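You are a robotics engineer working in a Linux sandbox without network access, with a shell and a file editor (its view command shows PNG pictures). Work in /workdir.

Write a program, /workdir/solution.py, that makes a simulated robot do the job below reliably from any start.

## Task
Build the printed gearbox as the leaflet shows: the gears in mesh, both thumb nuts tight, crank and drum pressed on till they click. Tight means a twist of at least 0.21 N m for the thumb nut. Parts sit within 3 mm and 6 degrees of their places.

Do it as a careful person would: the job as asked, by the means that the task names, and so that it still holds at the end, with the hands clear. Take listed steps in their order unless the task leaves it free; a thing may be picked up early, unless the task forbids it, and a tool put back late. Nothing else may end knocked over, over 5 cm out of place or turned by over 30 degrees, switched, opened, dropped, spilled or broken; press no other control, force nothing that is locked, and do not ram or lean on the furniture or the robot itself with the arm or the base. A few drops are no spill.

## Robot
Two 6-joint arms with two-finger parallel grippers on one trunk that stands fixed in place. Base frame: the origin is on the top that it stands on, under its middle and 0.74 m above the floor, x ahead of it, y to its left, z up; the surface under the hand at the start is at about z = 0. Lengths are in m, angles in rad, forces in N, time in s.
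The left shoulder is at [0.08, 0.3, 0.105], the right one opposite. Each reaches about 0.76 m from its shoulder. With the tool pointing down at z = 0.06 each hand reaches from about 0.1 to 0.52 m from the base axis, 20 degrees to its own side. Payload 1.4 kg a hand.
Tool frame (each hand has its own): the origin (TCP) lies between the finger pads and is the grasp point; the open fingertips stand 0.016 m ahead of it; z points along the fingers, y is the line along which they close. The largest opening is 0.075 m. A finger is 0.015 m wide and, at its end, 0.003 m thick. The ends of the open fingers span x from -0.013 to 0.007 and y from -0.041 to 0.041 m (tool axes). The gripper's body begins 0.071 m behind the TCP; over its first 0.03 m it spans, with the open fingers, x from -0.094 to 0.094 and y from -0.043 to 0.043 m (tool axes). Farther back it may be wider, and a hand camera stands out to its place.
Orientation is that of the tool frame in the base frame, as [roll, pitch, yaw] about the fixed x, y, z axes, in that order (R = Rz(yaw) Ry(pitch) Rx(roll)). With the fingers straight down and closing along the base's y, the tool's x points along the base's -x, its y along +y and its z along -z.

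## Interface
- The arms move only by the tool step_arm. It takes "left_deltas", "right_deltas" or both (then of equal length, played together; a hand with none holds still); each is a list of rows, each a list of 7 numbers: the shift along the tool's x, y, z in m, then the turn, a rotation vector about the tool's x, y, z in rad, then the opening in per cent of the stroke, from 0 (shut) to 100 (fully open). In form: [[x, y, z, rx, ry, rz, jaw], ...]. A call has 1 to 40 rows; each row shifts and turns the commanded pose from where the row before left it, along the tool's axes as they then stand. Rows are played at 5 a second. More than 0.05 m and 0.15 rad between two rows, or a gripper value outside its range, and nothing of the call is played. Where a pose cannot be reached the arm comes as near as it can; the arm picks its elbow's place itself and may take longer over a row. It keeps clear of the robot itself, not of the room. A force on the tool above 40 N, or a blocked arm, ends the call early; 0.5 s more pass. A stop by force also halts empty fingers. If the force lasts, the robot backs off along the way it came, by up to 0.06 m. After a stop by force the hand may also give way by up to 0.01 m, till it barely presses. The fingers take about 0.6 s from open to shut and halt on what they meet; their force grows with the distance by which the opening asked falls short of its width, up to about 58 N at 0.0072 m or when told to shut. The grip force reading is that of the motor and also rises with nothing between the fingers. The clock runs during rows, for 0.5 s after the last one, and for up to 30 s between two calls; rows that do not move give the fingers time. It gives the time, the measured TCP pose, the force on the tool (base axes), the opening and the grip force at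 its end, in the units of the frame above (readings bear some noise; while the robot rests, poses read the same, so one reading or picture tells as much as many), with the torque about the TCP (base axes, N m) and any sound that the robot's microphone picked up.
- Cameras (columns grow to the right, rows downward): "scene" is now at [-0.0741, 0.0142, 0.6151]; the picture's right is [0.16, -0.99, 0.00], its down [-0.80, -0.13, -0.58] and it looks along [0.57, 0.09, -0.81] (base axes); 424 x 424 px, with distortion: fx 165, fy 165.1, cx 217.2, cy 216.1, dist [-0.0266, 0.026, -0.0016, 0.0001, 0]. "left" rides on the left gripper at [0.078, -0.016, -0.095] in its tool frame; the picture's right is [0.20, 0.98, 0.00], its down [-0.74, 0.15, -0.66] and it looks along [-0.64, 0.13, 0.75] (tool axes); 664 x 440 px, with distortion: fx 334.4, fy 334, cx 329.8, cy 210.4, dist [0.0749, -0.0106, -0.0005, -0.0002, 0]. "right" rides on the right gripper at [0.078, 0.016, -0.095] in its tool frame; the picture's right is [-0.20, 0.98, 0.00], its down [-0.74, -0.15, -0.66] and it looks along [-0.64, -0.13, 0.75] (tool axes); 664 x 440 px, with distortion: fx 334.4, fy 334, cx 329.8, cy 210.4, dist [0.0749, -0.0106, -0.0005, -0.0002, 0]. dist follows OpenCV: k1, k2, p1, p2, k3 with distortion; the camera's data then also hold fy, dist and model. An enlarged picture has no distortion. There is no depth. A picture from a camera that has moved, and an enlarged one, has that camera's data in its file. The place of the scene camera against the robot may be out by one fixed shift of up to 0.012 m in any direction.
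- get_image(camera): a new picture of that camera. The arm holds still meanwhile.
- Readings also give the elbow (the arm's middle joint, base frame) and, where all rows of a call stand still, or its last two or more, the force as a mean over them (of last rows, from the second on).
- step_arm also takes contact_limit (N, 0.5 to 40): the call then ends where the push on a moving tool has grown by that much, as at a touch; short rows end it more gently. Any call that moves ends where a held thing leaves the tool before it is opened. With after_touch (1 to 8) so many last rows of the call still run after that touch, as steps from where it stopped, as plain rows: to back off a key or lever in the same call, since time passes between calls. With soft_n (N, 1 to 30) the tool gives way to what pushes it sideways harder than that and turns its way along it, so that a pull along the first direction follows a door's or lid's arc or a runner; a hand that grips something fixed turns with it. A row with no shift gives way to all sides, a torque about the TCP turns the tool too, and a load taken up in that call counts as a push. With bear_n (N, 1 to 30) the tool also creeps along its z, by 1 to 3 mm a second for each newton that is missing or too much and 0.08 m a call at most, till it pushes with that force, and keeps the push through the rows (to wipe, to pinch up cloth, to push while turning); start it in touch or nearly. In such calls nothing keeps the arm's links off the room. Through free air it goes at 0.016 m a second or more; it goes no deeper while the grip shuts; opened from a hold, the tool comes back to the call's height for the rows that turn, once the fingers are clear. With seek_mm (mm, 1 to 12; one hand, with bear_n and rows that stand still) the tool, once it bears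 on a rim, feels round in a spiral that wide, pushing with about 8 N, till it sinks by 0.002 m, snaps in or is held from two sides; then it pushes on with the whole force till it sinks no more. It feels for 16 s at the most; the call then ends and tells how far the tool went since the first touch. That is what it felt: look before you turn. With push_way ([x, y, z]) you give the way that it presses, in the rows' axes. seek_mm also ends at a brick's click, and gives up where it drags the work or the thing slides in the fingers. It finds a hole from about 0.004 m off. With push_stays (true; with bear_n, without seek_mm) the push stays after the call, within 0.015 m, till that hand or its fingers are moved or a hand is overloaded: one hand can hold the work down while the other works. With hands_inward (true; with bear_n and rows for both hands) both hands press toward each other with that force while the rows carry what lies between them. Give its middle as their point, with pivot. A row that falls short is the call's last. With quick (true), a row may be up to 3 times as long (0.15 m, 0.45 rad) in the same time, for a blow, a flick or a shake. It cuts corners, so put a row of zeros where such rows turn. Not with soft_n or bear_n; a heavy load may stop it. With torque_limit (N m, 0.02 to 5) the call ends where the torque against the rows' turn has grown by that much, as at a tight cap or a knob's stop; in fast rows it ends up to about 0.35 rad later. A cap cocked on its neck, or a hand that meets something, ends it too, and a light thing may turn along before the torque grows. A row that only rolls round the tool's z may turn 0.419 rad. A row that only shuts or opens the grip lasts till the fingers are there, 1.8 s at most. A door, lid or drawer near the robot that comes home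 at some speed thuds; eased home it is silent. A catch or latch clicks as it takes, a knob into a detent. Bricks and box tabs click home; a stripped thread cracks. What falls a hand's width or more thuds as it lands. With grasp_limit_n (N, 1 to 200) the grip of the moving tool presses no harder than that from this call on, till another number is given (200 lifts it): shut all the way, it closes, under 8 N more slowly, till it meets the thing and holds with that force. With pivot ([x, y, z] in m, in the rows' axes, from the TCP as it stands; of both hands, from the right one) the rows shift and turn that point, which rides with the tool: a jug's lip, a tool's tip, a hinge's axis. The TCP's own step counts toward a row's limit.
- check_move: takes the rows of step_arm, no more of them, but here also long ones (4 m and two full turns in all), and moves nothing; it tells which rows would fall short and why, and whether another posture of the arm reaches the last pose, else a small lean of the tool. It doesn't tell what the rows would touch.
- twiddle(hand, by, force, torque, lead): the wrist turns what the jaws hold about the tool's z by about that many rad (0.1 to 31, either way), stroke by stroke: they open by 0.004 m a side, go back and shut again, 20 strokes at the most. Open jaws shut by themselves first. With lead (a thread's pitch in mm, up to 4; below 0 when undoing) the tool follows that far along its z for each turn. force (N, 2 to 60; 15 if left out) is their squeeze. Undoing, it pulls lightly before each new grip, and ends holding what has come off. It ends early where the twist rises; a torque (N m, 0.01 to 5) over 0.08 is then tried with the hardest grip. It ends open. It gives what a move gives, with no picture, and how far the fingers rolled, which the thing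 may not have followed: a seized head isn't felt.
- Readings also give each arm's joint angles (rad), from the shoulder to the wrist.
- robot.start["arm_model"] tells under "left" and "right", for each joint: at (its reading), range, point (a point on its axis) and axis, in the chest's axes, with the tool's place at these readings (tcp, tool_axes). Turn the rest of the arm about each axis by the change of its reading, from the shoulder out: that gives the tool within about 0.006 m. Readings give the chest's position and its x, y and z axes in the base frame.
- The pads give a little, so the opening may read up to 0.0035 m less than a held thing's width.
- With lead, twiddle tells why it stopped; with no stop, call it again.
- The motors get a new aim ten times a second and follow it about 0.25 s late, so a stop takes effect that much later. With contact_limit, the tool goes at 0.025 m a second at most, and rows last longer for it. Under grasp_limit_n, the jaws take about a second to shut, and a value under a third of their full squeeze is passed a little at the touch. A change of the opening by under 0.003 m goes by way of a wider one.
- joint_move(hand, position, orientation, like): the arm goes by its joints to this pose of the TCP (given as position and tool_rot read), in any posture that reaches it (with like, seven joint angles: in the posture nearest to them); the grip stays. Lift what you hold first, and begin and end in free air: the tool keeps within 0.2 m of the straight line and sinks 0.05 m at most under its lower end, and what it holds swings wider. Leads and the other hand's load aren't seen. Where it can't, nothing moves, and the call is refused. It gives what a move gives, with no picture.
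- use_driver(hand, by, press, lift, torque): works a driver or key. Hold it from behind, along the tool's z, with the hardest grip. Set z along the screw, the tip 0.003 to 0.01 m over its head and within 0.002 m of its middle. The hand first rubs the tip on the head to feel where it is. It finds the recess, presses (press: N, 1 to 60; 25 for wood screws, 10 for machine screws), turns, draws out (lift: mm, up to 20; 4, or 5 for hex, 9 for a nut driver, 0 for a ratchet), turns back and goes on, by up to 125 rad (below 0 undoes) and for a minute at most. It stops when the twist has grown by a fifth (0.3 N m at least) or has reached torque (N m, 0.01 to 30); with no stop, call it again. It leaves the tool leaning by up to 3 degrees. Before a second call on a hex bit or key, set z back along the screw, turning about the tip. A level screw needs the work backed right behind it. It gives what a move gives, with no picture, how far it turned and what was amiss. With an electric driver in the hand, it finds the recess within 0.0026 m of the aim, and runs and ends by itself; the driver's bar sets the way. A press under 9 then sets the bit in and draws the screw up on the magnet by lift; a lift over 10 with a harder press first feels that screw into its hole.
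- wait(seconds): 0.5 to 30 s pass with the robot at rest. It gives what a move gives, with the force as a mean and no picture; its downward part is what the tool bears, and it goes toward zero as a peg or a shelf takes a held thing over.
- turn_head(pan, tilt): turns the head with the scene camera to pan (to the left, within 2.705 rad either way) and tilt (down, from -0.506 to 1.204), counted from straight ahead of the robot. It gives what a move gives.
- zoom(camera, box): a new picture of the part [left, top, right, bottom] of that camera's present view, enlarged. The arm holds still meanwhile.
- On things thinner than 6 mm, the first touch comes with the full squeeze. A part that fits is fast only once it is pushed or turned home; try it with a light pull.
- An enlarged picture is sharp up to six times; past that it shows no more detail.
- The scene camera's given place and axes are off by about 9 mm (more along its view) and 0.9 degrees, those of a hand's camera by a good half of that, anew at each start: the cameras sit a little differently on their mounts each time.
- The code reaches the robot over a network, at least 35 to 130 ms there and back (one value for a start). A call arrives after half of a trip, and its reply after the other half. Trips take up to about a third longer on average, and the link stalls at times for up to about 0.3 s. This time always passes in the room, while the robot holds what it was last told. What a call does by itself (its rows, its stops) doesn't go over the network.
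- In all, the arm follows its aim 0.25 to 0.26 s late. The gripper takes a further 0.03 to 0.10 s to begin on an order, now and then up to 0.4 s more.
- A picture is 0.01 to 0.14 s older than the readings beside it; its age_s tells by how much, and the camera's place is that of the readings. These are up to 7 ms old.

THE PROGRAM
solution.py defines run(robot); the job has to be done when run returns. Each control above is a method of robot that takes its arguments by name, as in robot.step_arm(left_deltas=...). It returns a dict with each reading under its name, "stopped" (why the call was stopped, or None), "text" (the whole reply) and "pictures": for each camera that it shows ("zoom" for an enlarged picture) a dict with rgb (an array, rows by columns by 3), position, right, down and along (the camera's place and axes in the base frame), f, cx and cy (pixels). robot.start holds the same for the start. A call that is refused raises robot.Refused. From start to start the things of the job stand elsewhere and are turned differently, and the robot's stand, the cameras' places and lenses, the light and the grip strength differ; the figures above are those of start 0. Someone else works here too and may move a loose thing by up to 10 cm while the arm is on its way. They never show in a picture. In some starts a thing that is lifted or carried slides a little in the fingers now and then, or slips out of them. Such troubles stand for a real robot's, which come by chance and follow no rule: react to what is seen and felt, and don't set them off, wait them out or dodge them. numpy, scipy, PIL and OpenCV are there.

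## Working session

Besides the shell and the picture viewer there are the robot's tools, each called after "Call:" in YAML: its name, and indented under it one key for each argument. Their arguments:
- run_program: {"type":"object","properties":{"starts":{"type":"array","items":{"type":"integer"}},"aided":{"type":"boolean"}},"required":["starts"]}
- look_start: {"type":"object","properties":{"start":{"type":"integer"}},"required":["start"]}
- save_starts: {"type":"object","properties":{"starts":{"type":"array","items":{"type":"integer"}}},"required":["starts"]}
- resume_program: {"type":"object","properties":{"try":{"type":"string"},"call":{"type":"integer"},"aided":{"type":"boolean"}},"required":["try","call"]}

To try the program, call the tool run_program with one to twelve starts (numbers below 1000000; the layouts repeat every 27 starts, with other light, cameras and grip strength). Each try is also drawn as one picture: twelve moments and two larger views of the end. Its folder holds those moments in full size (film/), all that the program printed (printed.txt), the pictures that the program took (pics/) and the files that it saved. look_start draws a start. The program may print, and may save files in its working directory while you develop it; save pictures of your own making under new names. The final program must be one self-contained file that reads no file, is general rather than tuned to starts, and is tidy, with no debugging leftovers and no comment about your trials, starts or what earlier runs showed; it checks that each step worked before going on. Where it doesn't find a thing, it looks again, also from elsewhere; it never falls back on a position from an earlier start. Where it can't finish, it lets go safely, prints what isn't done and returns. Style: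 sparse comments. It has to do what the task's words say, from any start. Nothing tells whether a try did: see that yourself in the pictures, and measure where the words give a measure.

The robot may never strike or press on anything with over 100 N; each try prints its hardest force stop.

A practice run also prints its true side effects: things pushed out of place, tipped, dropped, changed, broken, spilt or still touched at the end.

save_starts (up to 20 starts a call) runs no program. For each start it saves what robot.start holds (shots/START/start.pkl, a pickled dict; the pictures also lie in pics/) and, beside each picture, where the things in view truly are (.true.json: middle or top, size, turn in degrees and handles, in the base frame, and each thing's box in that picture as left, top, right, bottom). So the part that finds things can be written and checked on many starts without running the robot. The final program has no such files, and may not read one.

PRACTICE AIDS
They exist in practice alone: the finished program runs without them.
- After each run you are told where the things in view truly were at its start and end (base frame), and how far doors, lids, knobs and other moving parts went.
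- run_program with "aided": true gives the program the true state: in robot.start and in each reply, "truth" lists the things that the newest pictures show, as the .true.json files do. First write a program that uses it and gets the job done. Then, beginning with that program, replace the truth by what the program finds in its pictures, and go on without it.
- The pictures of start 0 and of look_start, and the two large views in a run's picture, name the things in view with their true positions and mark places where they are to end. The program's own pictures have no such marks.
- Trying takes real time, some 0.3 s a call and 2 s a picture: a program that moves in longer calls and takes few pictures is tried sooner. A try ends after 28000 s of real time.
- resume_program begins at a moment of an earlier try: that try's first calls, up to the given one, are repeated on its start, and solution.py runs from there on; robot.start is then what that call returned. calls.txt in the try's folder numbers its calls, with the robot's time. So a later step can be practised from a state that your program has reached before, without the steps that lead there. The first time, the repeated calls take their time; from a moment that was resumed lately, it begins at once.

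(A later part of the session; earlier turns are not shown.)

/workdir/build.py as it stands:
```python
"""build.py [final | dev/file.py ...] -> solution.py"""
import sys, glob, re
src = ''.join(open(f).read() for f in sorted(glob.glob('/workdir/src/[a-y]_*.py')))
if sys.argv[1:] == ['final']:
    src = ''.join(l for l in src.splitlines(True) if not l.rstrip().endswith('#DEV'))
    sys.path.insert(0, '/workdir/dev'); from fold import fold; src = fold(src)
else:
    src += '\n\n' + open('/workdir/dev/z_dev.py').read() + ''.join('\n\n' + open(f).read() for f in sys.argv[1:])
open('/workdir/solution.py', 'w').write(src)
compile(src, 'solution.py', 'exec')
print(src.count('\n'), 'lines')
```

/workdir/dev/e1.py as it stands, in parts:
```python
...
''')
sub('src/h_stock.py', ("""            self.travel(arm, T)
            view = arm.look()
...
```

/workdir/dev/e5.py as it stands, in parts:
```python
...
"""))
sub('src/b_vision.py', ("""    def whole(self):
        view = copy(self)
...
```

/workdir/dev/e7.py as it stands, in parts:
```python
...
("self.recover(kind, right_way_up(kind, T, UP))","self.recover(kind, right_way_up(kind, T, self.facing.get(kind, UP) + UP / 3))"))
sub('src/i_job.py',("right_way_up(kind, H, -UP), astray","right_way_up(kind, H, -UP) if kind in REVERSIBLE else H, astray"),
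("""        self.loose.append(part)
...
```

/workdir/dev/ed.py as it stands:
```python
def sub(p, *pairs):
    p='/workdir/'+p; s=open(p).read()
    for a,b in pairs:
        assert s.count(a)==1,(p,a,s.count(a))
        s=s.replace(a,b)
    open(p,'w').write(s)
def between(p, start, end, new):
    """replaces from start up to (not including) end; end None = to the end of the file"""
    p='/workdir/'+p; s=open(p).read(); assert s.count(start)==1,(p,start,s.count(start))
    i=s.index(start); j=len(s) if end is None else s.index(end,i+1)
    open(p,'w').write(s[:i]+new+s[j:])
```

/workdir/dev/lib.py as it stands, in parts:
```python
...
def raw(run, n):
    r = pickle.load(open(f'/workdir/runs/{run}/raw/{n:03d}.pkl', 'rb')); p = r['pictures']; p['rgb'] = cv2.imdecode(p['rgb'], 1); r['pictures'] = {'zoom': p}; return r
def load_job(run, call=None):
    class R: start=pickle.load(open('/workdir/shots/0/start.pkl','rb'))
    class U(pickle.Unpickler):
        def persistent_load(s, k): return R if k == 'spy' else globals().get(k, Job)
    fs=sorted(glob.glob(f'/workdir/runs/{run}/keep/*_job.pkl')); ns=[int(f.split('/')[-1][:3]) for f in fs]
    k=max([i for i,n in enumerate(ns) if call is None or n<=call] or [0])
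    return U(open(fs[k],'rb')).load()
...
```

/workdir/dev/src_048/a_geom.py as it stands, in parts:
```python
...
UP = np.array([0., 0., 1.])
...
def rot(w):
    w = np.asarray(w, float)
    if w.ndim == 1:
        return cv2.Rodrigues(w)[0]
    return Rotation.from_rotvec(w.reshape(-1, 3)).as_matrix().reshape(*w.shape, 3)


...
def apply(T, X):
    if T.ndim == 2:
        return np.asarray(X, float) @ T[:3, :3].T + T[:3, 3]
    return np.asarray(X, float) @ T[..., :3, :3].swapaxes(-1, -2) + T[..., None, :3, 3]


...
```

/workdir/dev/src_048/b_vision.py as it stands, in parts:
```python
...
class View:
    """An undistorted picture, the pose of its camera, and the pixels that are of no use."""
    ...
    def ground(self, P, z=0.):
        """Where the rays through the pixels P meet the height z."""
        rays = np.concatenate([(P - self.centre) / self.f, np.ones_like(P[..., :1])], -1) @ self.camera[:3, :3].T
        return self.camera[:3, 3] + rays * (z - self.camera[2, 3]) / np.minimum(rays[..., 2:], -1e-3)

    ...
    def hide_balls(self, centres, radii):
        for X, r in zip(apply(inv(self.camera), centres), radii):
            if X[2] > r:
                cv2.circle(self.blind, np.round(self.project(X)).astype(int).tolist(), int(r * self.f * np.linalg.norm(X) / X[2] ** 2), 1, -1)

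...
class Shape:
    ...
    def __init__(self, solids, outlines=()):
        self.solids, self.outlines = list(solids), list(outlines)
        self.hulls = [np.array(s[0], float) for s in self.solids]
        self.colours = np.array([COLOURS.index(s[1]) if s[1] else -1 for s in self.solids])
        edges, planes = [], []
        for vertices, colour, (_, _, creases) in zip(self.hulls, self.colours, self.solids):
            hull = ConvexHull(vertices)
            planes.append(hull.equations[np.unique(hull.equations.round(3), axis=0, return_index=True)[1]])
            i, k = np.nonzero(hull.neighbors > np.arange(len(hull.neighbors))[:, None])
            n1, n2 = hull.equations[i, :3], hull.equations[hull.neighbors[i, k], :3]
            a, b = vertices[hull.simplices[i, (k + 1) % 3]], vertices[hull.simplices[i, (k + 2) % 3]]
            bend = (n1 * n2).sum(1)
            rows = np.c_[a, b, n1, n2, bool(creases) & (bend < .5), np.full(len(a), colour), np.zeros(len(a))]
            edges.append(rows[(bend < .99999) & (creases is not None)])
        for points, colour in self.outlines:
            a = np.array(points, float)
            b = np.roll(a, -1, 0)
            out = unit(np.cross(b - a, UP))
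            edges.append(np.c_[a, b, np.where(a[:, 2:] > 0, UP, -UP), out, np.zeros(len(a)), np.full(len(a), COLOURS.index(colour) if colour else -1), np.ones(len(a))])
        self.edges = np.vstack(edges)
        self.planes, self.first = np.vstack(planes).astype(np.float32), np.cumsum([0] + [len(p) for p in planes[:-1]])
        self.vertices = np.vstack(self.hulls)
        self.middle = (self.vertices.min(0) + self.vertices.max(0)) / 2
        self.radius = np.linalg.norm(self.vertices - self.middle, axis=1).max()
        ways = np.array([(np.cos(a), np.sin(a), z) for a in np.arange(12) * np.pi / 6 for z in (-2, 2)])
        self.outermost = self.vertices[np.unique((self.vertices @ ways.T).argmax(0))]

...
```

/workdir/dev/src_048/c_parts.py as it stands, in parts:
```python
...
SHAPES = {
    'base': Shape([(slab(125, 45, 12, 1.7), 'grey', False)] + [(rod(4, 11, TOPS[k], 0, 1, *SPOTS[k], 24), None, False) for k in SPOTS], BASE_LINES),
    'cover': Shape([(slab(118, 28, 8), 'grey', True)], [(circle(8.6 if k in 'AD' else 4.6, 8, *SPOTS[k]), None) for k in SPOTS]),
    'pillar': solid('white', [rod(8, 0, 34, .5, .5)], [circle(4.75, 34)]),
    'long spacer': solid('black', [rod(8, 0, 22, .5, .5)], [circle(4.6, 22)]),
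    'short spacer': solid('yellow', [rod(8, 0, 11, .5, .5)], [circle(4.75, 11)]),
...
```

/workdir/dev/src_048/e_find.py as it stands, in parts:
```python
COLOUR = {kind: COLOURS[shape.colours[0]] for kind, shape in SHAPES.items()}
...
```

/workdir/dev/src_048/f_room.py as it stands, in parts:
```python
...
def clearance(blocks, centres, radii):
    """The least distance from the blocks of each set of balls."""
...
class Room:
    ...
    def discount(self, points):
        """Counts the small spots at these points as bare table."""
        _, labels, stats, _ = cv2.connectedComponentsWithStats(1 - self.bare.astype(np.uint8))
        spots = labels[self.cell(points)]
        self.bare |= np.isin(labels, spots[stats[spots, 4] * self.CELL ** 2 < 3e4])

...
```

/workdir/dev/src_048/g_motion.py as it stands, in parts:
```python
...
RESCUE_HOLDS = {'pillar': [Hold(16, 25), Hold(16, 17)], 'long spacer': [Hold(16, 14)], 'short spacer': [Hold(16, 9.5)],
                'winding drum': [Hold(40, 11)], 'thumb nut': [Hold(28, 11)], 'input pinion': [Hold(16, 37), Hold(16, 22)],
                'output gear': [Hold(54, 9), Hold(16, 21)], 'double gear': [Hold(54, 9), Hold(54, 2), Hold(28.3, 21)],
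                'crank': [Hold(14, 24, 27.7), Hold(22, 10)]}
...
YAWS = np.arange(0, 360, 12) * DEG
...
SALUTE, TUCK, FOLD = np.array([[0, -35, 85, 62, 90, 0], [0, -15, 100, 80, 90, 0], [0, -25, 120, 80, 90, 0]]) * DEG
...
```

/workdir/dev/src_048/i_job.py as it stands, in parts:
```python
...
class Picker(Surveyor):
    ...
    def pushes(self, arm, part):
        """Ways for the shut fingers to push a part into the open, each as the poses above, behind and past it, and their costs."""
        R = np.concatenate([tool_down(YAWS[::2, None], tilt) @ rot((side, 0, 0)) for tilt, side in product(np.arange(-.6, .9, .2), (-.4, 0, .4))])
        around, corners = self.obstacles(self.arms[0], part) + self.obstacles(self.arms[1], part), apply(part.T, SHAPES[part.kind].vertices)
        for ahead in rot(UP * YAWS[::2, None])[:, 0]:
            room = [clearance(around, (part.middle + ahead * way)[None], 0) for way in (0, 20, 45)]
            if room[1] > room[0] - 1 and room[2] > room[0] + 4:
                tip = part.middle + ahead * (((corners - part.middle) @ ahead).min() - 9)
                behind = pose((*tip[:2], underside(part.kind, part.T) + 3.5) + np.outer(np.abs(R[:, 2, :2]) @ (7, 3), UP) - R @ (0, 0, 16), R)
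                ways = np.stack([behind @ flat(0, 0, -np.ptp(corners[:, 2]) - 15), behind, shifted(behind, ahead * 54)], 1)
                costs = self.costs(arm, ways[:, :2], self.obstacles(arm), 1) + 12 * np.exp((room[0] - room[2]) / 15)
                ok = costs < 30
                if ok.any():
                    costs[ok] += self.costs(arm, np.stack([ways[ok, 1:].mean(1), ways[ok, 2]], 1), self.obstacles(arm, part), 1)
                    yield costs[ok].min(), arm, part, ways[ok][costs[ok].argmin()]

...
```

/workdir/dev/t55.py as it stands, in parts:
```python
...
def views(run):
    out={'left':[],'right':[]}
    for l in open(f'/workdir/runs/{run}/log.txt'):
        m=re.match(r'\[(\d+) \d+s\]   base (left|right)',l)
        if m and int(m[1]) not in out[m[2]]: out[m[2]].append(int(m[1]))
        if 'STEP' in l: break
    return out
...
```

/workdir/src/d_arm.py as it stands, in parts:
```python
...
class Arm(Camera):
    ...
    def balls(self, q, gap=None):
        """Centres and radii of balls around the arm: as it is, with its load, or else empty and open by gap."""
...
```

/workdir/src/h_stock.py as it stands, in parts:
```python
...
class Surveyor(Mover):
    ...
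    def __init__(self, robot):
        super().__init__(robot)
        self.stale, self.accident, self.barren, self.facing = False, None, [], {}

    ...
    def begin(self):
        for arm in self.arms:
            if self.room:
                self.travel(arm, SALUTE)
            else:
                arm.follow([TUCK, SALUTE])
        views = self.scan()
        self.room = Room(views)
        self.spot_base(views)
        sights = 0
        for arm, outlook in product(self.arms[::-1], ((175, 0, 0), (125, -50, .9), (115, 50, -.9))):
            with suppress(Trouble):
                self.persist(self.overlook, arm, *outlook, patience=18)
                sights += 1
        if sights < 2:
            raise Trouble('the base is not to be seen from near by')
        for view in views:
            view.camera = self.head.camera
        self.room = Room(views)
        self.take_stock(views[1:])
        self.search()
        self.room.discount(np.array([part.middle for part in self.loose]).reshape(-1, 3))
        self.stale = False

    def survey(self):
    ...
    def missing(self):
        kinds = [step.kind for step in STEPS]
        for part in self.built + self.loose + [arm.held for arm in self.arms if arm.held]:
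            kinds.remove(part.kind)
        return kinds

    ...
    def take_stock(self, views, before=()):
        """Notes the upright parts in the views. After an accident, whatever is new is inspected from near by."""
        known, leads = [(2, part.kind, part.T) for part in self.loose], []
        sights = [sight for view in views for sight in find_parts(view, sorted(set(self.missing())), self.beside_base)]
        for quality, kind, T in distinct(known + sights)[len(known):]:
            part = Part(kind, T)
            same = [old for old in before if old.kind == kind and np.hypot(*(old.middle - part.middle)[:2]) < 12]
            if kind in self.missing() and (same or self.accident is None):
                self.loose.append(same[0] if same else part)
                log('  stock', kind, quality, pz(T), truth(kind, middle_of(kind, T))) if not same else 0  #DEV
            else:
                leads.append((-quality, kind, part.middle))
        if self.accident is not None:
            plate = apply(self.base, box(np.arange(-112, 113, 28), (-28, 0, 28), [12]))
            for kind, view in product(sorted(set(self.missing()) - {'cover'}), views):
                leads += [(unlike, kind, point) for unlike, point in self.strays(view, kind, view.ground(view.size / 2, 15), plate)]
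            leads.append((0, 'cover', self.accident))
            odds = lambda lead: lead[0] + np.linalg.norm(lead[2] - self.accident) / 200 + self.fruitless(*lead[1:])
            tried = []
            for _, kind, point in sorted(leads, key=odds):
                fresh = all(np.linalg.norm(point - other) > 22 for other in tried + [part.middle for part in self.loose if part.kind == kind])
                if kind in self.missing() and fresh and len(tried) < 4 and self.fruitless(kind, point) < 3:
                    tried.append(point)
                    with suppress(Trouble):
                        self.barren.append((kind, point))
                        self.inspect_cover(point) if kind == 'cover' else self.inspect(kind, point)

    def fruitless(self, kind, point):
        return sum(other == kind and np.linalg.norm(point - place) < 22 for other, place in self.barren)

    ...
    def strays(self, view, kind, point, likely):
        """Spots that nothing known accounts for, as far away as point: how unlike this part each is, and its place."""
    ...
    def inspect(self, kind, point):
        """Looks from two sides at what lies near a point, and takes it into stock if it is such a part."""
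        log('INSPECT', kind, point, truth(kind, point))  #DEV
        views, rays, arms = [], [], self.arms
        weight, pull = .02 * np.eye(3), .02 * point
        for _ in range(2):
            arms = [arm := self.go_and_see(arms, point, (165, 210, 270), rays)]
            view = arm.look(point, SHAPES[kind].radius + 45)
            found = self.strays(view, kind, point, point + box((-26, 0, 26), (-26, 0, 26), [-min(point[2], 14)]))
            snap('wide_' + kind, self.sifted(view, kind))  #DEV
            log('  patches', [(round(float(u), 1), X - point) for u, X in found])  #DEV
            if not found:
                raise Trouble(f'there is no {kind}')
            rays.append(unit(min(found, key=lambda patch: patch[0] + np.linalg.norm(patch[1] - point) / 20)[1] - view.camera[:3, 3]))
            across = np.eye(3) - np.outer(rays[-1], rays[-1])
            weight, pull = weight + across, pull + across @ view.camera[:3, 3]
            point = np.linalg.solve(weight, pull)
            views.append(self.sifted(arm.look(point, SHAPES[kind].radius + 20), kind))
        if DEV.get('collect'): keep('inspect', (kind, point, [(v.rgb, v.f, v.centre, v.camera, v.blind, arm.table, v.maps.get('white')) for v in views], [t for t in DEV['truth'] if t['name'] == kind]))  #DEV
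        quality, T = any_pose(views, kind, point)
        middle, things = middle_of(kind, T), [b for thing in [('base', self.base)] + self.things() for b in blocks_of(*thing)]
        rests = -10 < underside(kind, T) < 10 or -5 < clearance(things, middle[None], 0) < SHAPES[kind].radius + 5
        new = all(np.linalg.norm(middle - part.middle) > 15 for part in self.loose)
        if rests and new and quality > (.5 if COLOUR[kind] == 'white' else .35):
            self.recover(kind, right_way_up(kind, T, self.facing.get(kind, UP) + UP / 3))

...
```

```bash
cd /workdir/dev; cat > e3.py <<'E'
from ed import *
sub('src/h_stock.py',
("self.stale, self.accident, self.barren, self.facing = False, None, [], {}", "self.stale, self.accident, self.barren, self.scenery, self.facing = False, None, [], [], {}"),
("""        self.room.discount(np.array([part.middle for part in self.loose]).reshape(-1, 3))
        self.stale = False
""", """        self.room.discount(np.array([part.middle for part in self.loose]).reshape(-1, 3))
        self.scenery, self.stale = self.leads(views[1:], RESCUE_HOLDS, []), False
"""),
("""            for kind, view in product(sorted(set(self.missing()) - {'cover'}), views):
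                leads += [(unlike, kind, point) for unlike, point in self.strays(view, kind, view.ground(view.size / 2, 15), plate)]
            leads.append((0, 'cover', self.accident))
            odds = lambda lead: lead[0] + np.linalg.norm(lead[2] - self.accident) / 200 + self.fruitless(*lead[1:])
""", """            leads += [*self.leads(views, set(self.missing()) - {'cover'}, plate), (0, 'cover', self.accident)]
            odds = lambda lead: lead[0] + np.linalg.norm(lead[2] - self.accident) / 200 + self.fruitless(*lead[1:]) + 2 * self.familiar(*lead[1:])
"""),
("""    def fruitless(self, kind, point):
""", '''    def leads(self, views, kinds, likely):
        return [(unlike, kind, point) for kind, view in product(sorted(kinds), views)
                for unlike, point in self.strays(view, kind, view.ground(view.size / 2, 15), likely)]

    def familiar(self, kind, point):
        """Whether something that resembles this part has been there all along."""
        return any(other == kind and np.hypot(*(point - place)[:2]) < 25 for _, other, place in self.scenery)

    def fruitless(self, kind, point):
'''),
("quality > (.5 if COLOUR[kind] == 'white' else .35):", "quality > (.65 if self.familiar(kind, middle) else .5 if COLOUR[kind] == 'white' else .35):"))
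E
python3 e3.py; cat > t57.py <<'E'
from lib import *
import re
def head_views(job,run,last):
    vs=[]
    for n in range(last-9,last+1):
        v=View(raw(run,n)['pictures']['zoom'],np.float32(job.head.table)); v.camera=job.head.camera; vs.append(v)
    for arm in job.arms:
        c,r=arm.balls(SALUTE,75)
        for v in vs: v.hide_balls(c,r*.9+3)
    return vs
if __name__=='__main__':
  for run in sys.argv[1:]:
    job=load_job(run,0); t=time.time()
    sc=job.leads(head_views(job,run,12)[1:],RESCUE_HOLDS,[]); print(run,len(sc),'%.1fs'%(time.time()-t),{k:sum(s[1]==k for s in sc) for k in RESCUE_HOLDS})
    job.scenery=sc
    cells=job.room.cells(20); cells=cells[cells[:,0]<600]
    print('  familiar share',{k:round(np.mean([job.familiar(k,c) for c in cells]),2) for k in RESCUE_HOLDS})
    if run=='048_start137':
        job.loose=[p for p in job.loose if p.kind!='long spacer']
        for u,k,p in job.leads(head_views(job,run,62)[1:],['long spacer'],[]): print('  ',round(u,2),p,job.familiar(k,p))
E
python3 t57.py 048_start137 048_start143 048_start140; grep -n "any long" ../runs/048_start137/log.txt | cut -c1-110
```

```text
048_start137 36 1.1s {'pillar': 5, 'long spacer': 21, 'short spacer': 8, 'winding drum': 0, 'thumb nut': 0, 'input pinion': 0, 'output gear': 0, 'double gear': 2, 'crank': 0}
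  familiar share {'pillar': np.float64(0.01), 'long spacer': np.float64(0.04), 'short spacer': np.float64(0.01), 'winding drum': np.float64(0.0), 'thumb nut': np.float64(0.0), 'input pinion': np.float64(0.0), 'output gear': np.float64(0.0), 'double gear': np.float64(0.0), 'crank': np.float64(0.0)}
   1.1 [454.11  60.04  15.  ] True
   0.79 [460.59 -51.62  15.  ] True
   0.98 [429.29 -55.4   15.  ] True
   0.93 [272.79  95.7   15.  ] True
   0.84 [288.73 -32.45  15.  ] True
   0.14 [274.01  85.83  15.  ] True
   1.57 [289.69 -38.01  15.  ] True
   0.92 [453.53  60.34  15.  ] True
   0.83 [460.81 -51.68  15.  ] True
   0.39 [421.71  54.96  15.  ] False
   0.6 [428.42 -45.43  15.  ] True
   0.83 [460.72 -51.53  15.  ] True
   1.56 [423.07  40.31  15.  ] True
   1.39 [429.54 -59.34  15.  ] True
   0.52 [ 406.99 -355.71   15.  ] True
   0.15 [285.96  -8.35  15.  ] True
   0.18 [ 285.75 -308.44   15.  ] True
   0.6 [ 153.33 -278.28   15.  ] False
   1.41 [ 308.21 -303.11   15.  ] True
   0.3 [ 276.69 -310.87   15.  ] True
   0.57 [ 153.41 -278.27   15.  ] False
   0.83 [460.52 -51.55  15.  ] True
   0.03 [427.28 -29.81  15.  ] True
   0.51 [ 406.82 -355.74   15.  ] True
   0.63 [288.18 -28.31  15.  ] True
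   1.07 [ 308.4  -302.58   15.  ] True
048_start143 52 0.8s {'pillar': 13, 'long spacer': 27, 'short spacer': 8, 'winding drum': 0, 'thumb nut': 2, 'input pinion': 0, 'output gear': 0, 'double gear': 2, 'crank': 0}
  familiar share {'pillar': np.float64(0.02), 'long spacer': np.float64(0.04), 'short spacer': np.float64(0.01), 'winding drum': np.float64(0.0), 'thumb nut': np.float64(0.0), 'input pinion': np.float64(0.0), 'output gear': np.float64(0.0), 'double gear': np.float64(0.0), 'crank': np.float64(0.0)}
048_start140 36 0.9s {'pillar': 7, 'long spacer': 20, 'short spacer': 7, 'winding drum': 0, 'thumb nut': 0, 'input pinion': 0, 'output gear': 0, 'double gear': 2, 'crank': 0}
  familiar share {'pillar': np.float64(0.01), 'long spacer': np.float64(0.04), 'short spacer': np.float64(0.01), 'winding drum': np.float64(0.0), 'thumb nut': np.float64(0.0), 'input pinion': np.float64(0.0), 'output gear': np.float64(0.0), 'double gear': np.float64(0.0), 'crank': np.float64(0.0)}
48:[70 94s]   any long spacer 0.03 [0.13, 0.21] (411.2 39.2 53.4 yaw -151.9 lean 46.0) rivals [(-0.1, 57), (-0
77:[110 166s]   any long spacer 0.04 [0.02, 0.14] (407.1 48.1 61.4 yaw -172.7 lean 59.4) rivals [(0.01, 30), (
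86:[121 180s]   any long spacer 0.10 [0.24, 0.03] (422.4 70.2 48.1 yaw -173.3 lean 68.9) rivals [(-0.08, 74), 
92:[129 195s]   any long spacer 0.02 [0.21, 0.06] (396.5 -29.3 48.7 yaw -51.5 lean 24.3) rivals [(-0.01, 19), 
103:[143 219s]   any long spacer 0.04 [0.04, 0.21] (417.1 5.4 62.4 yaw 126.9 lean 75.0) rivals [(-0.05, 45), (
110:[153 236s]   any long spacer 0.50 [0.64, 0.44] (416.4 -363.8 7.1 yaw 44.8 lean 86.1) rivals [(0.33, 91), (
123:[178 265s]   any long spacer 0.47 [0.45, 0.61] (414.3 -343.6 0.6 yaw -95.3 lean 79.7) rivals [(0.43, 88), 
147:[227 334s]   any long spacer 0.56 [0.6, 0.57] (149.2 2.2 7.1 yaw 143.1 lean 89.6) rivals [(0.53, 88), (0.5
161:[254 372s]   any long spacer 0.53 [0.65, 0.48] (151.7 21.1 8.6 yaw 161.5 lean 90.0) rivals [(0.52, 89), (0
178:[283 409s]   any long spacer 0.30 [0.51, 0.2] (153.7 12.2 -5.2 yaw 64.6 lean 63.1) rivals [(0.23, 18), (0.
200:[312 462s]   any long spacer 0.55 [0.64, 0.61] (153.2 19.7 9.1 yaw -7.7 lean 91.5) rivals [(0.49, 90), (0.
228:[361 539s]   any long spacer 0.23 [0.17, 0.35] (187.3 -80.5 4.7 yaw -64.2 lean 49.5) rivals [(0.17, 13), (
234:[370 556s]   any long spacer 0.90 [0.99, 0.9] (158.1 -291.7 7.2 yaw -54.7 lean 91.3) rivals [(0.62, 80), (
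```

```bash
cd /workdir/dev; cat > e4.py <<'E'
from ed import *
sub('src/b_vision.py',
("        edges, planes = [], []\n", "        edges, planes, volumes = [], [], []\n"),
("            hull = ConvexHull(vertices)\n", "            hull = ConvexHull(vertices)\n            volumes.append(hull.volume)\n"),
("        self.radius = np.linalg.norm(self.vertices - self.middle", "        self.centroid = np.average([vertices.mean(0) for vertices in self.hulls], 0, volumes)\n        self.radius = np.linalg.norm(self.vertices - self.middle"))
sub('src/i_job.py',
("""        for ahead in rot(UP * YAWS[::2, None])[:, 0]:
            room = [clearance(around, (part.middle + ahead * way)[None], 0) for way in (0, 20, 45)]
""", """        centre = apply(part.T, SHAPES[part.kind].centroid)
        for ahead in rot(UP * YAWS[::2, None])[:, 0]:
            room = [clearance(around, (centre + ahead * way)[None], 0) for way in (0, 20, 45)]
"""),
("tip = part.middle + ahead * (((corners - part.middle) @ ahead).min() - 9)", "tip = centre + ahead * (((corners - centre) @ ahead).min() - 9)"))
E
python3 e4.py; python3 -c "
from lib import *
for k,s in SHAPES.items(): print(k,s.middle,s.centroid)"; cd ..; python3 build.py; df -h /workdir | tail -1; du -sh runs
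```

```text
base [ 0.  0. 33.] [-0.    0.    7.89]
cover [0. 0. 4.] [0. 0. 4.]
pillar [ 0.  0. 17.] [-0.  0. 17.]
long spacer [ 0.  0. 11.] [-0.  0. 11.]
short spacer [0.  0.  5.5] [-0.   0.   5.5]
thumb nut [0. 0. 7.] [-0.    0.    8.17]
winding drum [0. 0. 9.] [-0. -0.  9.]
crank [12.05  0.   15.  ] [14.33  0.    9.53]
input pinion [ 0. -0. 28.] [-0.    0.   21.23]
output gear [ 0.  0. 17.] [-0.    0.    7.26]
double gear [ 0.  0. 11.] [-0.   -0.    7.33]
2353 lines
/dev/vda        252G   16G   66G  19% /
14G	runs
```

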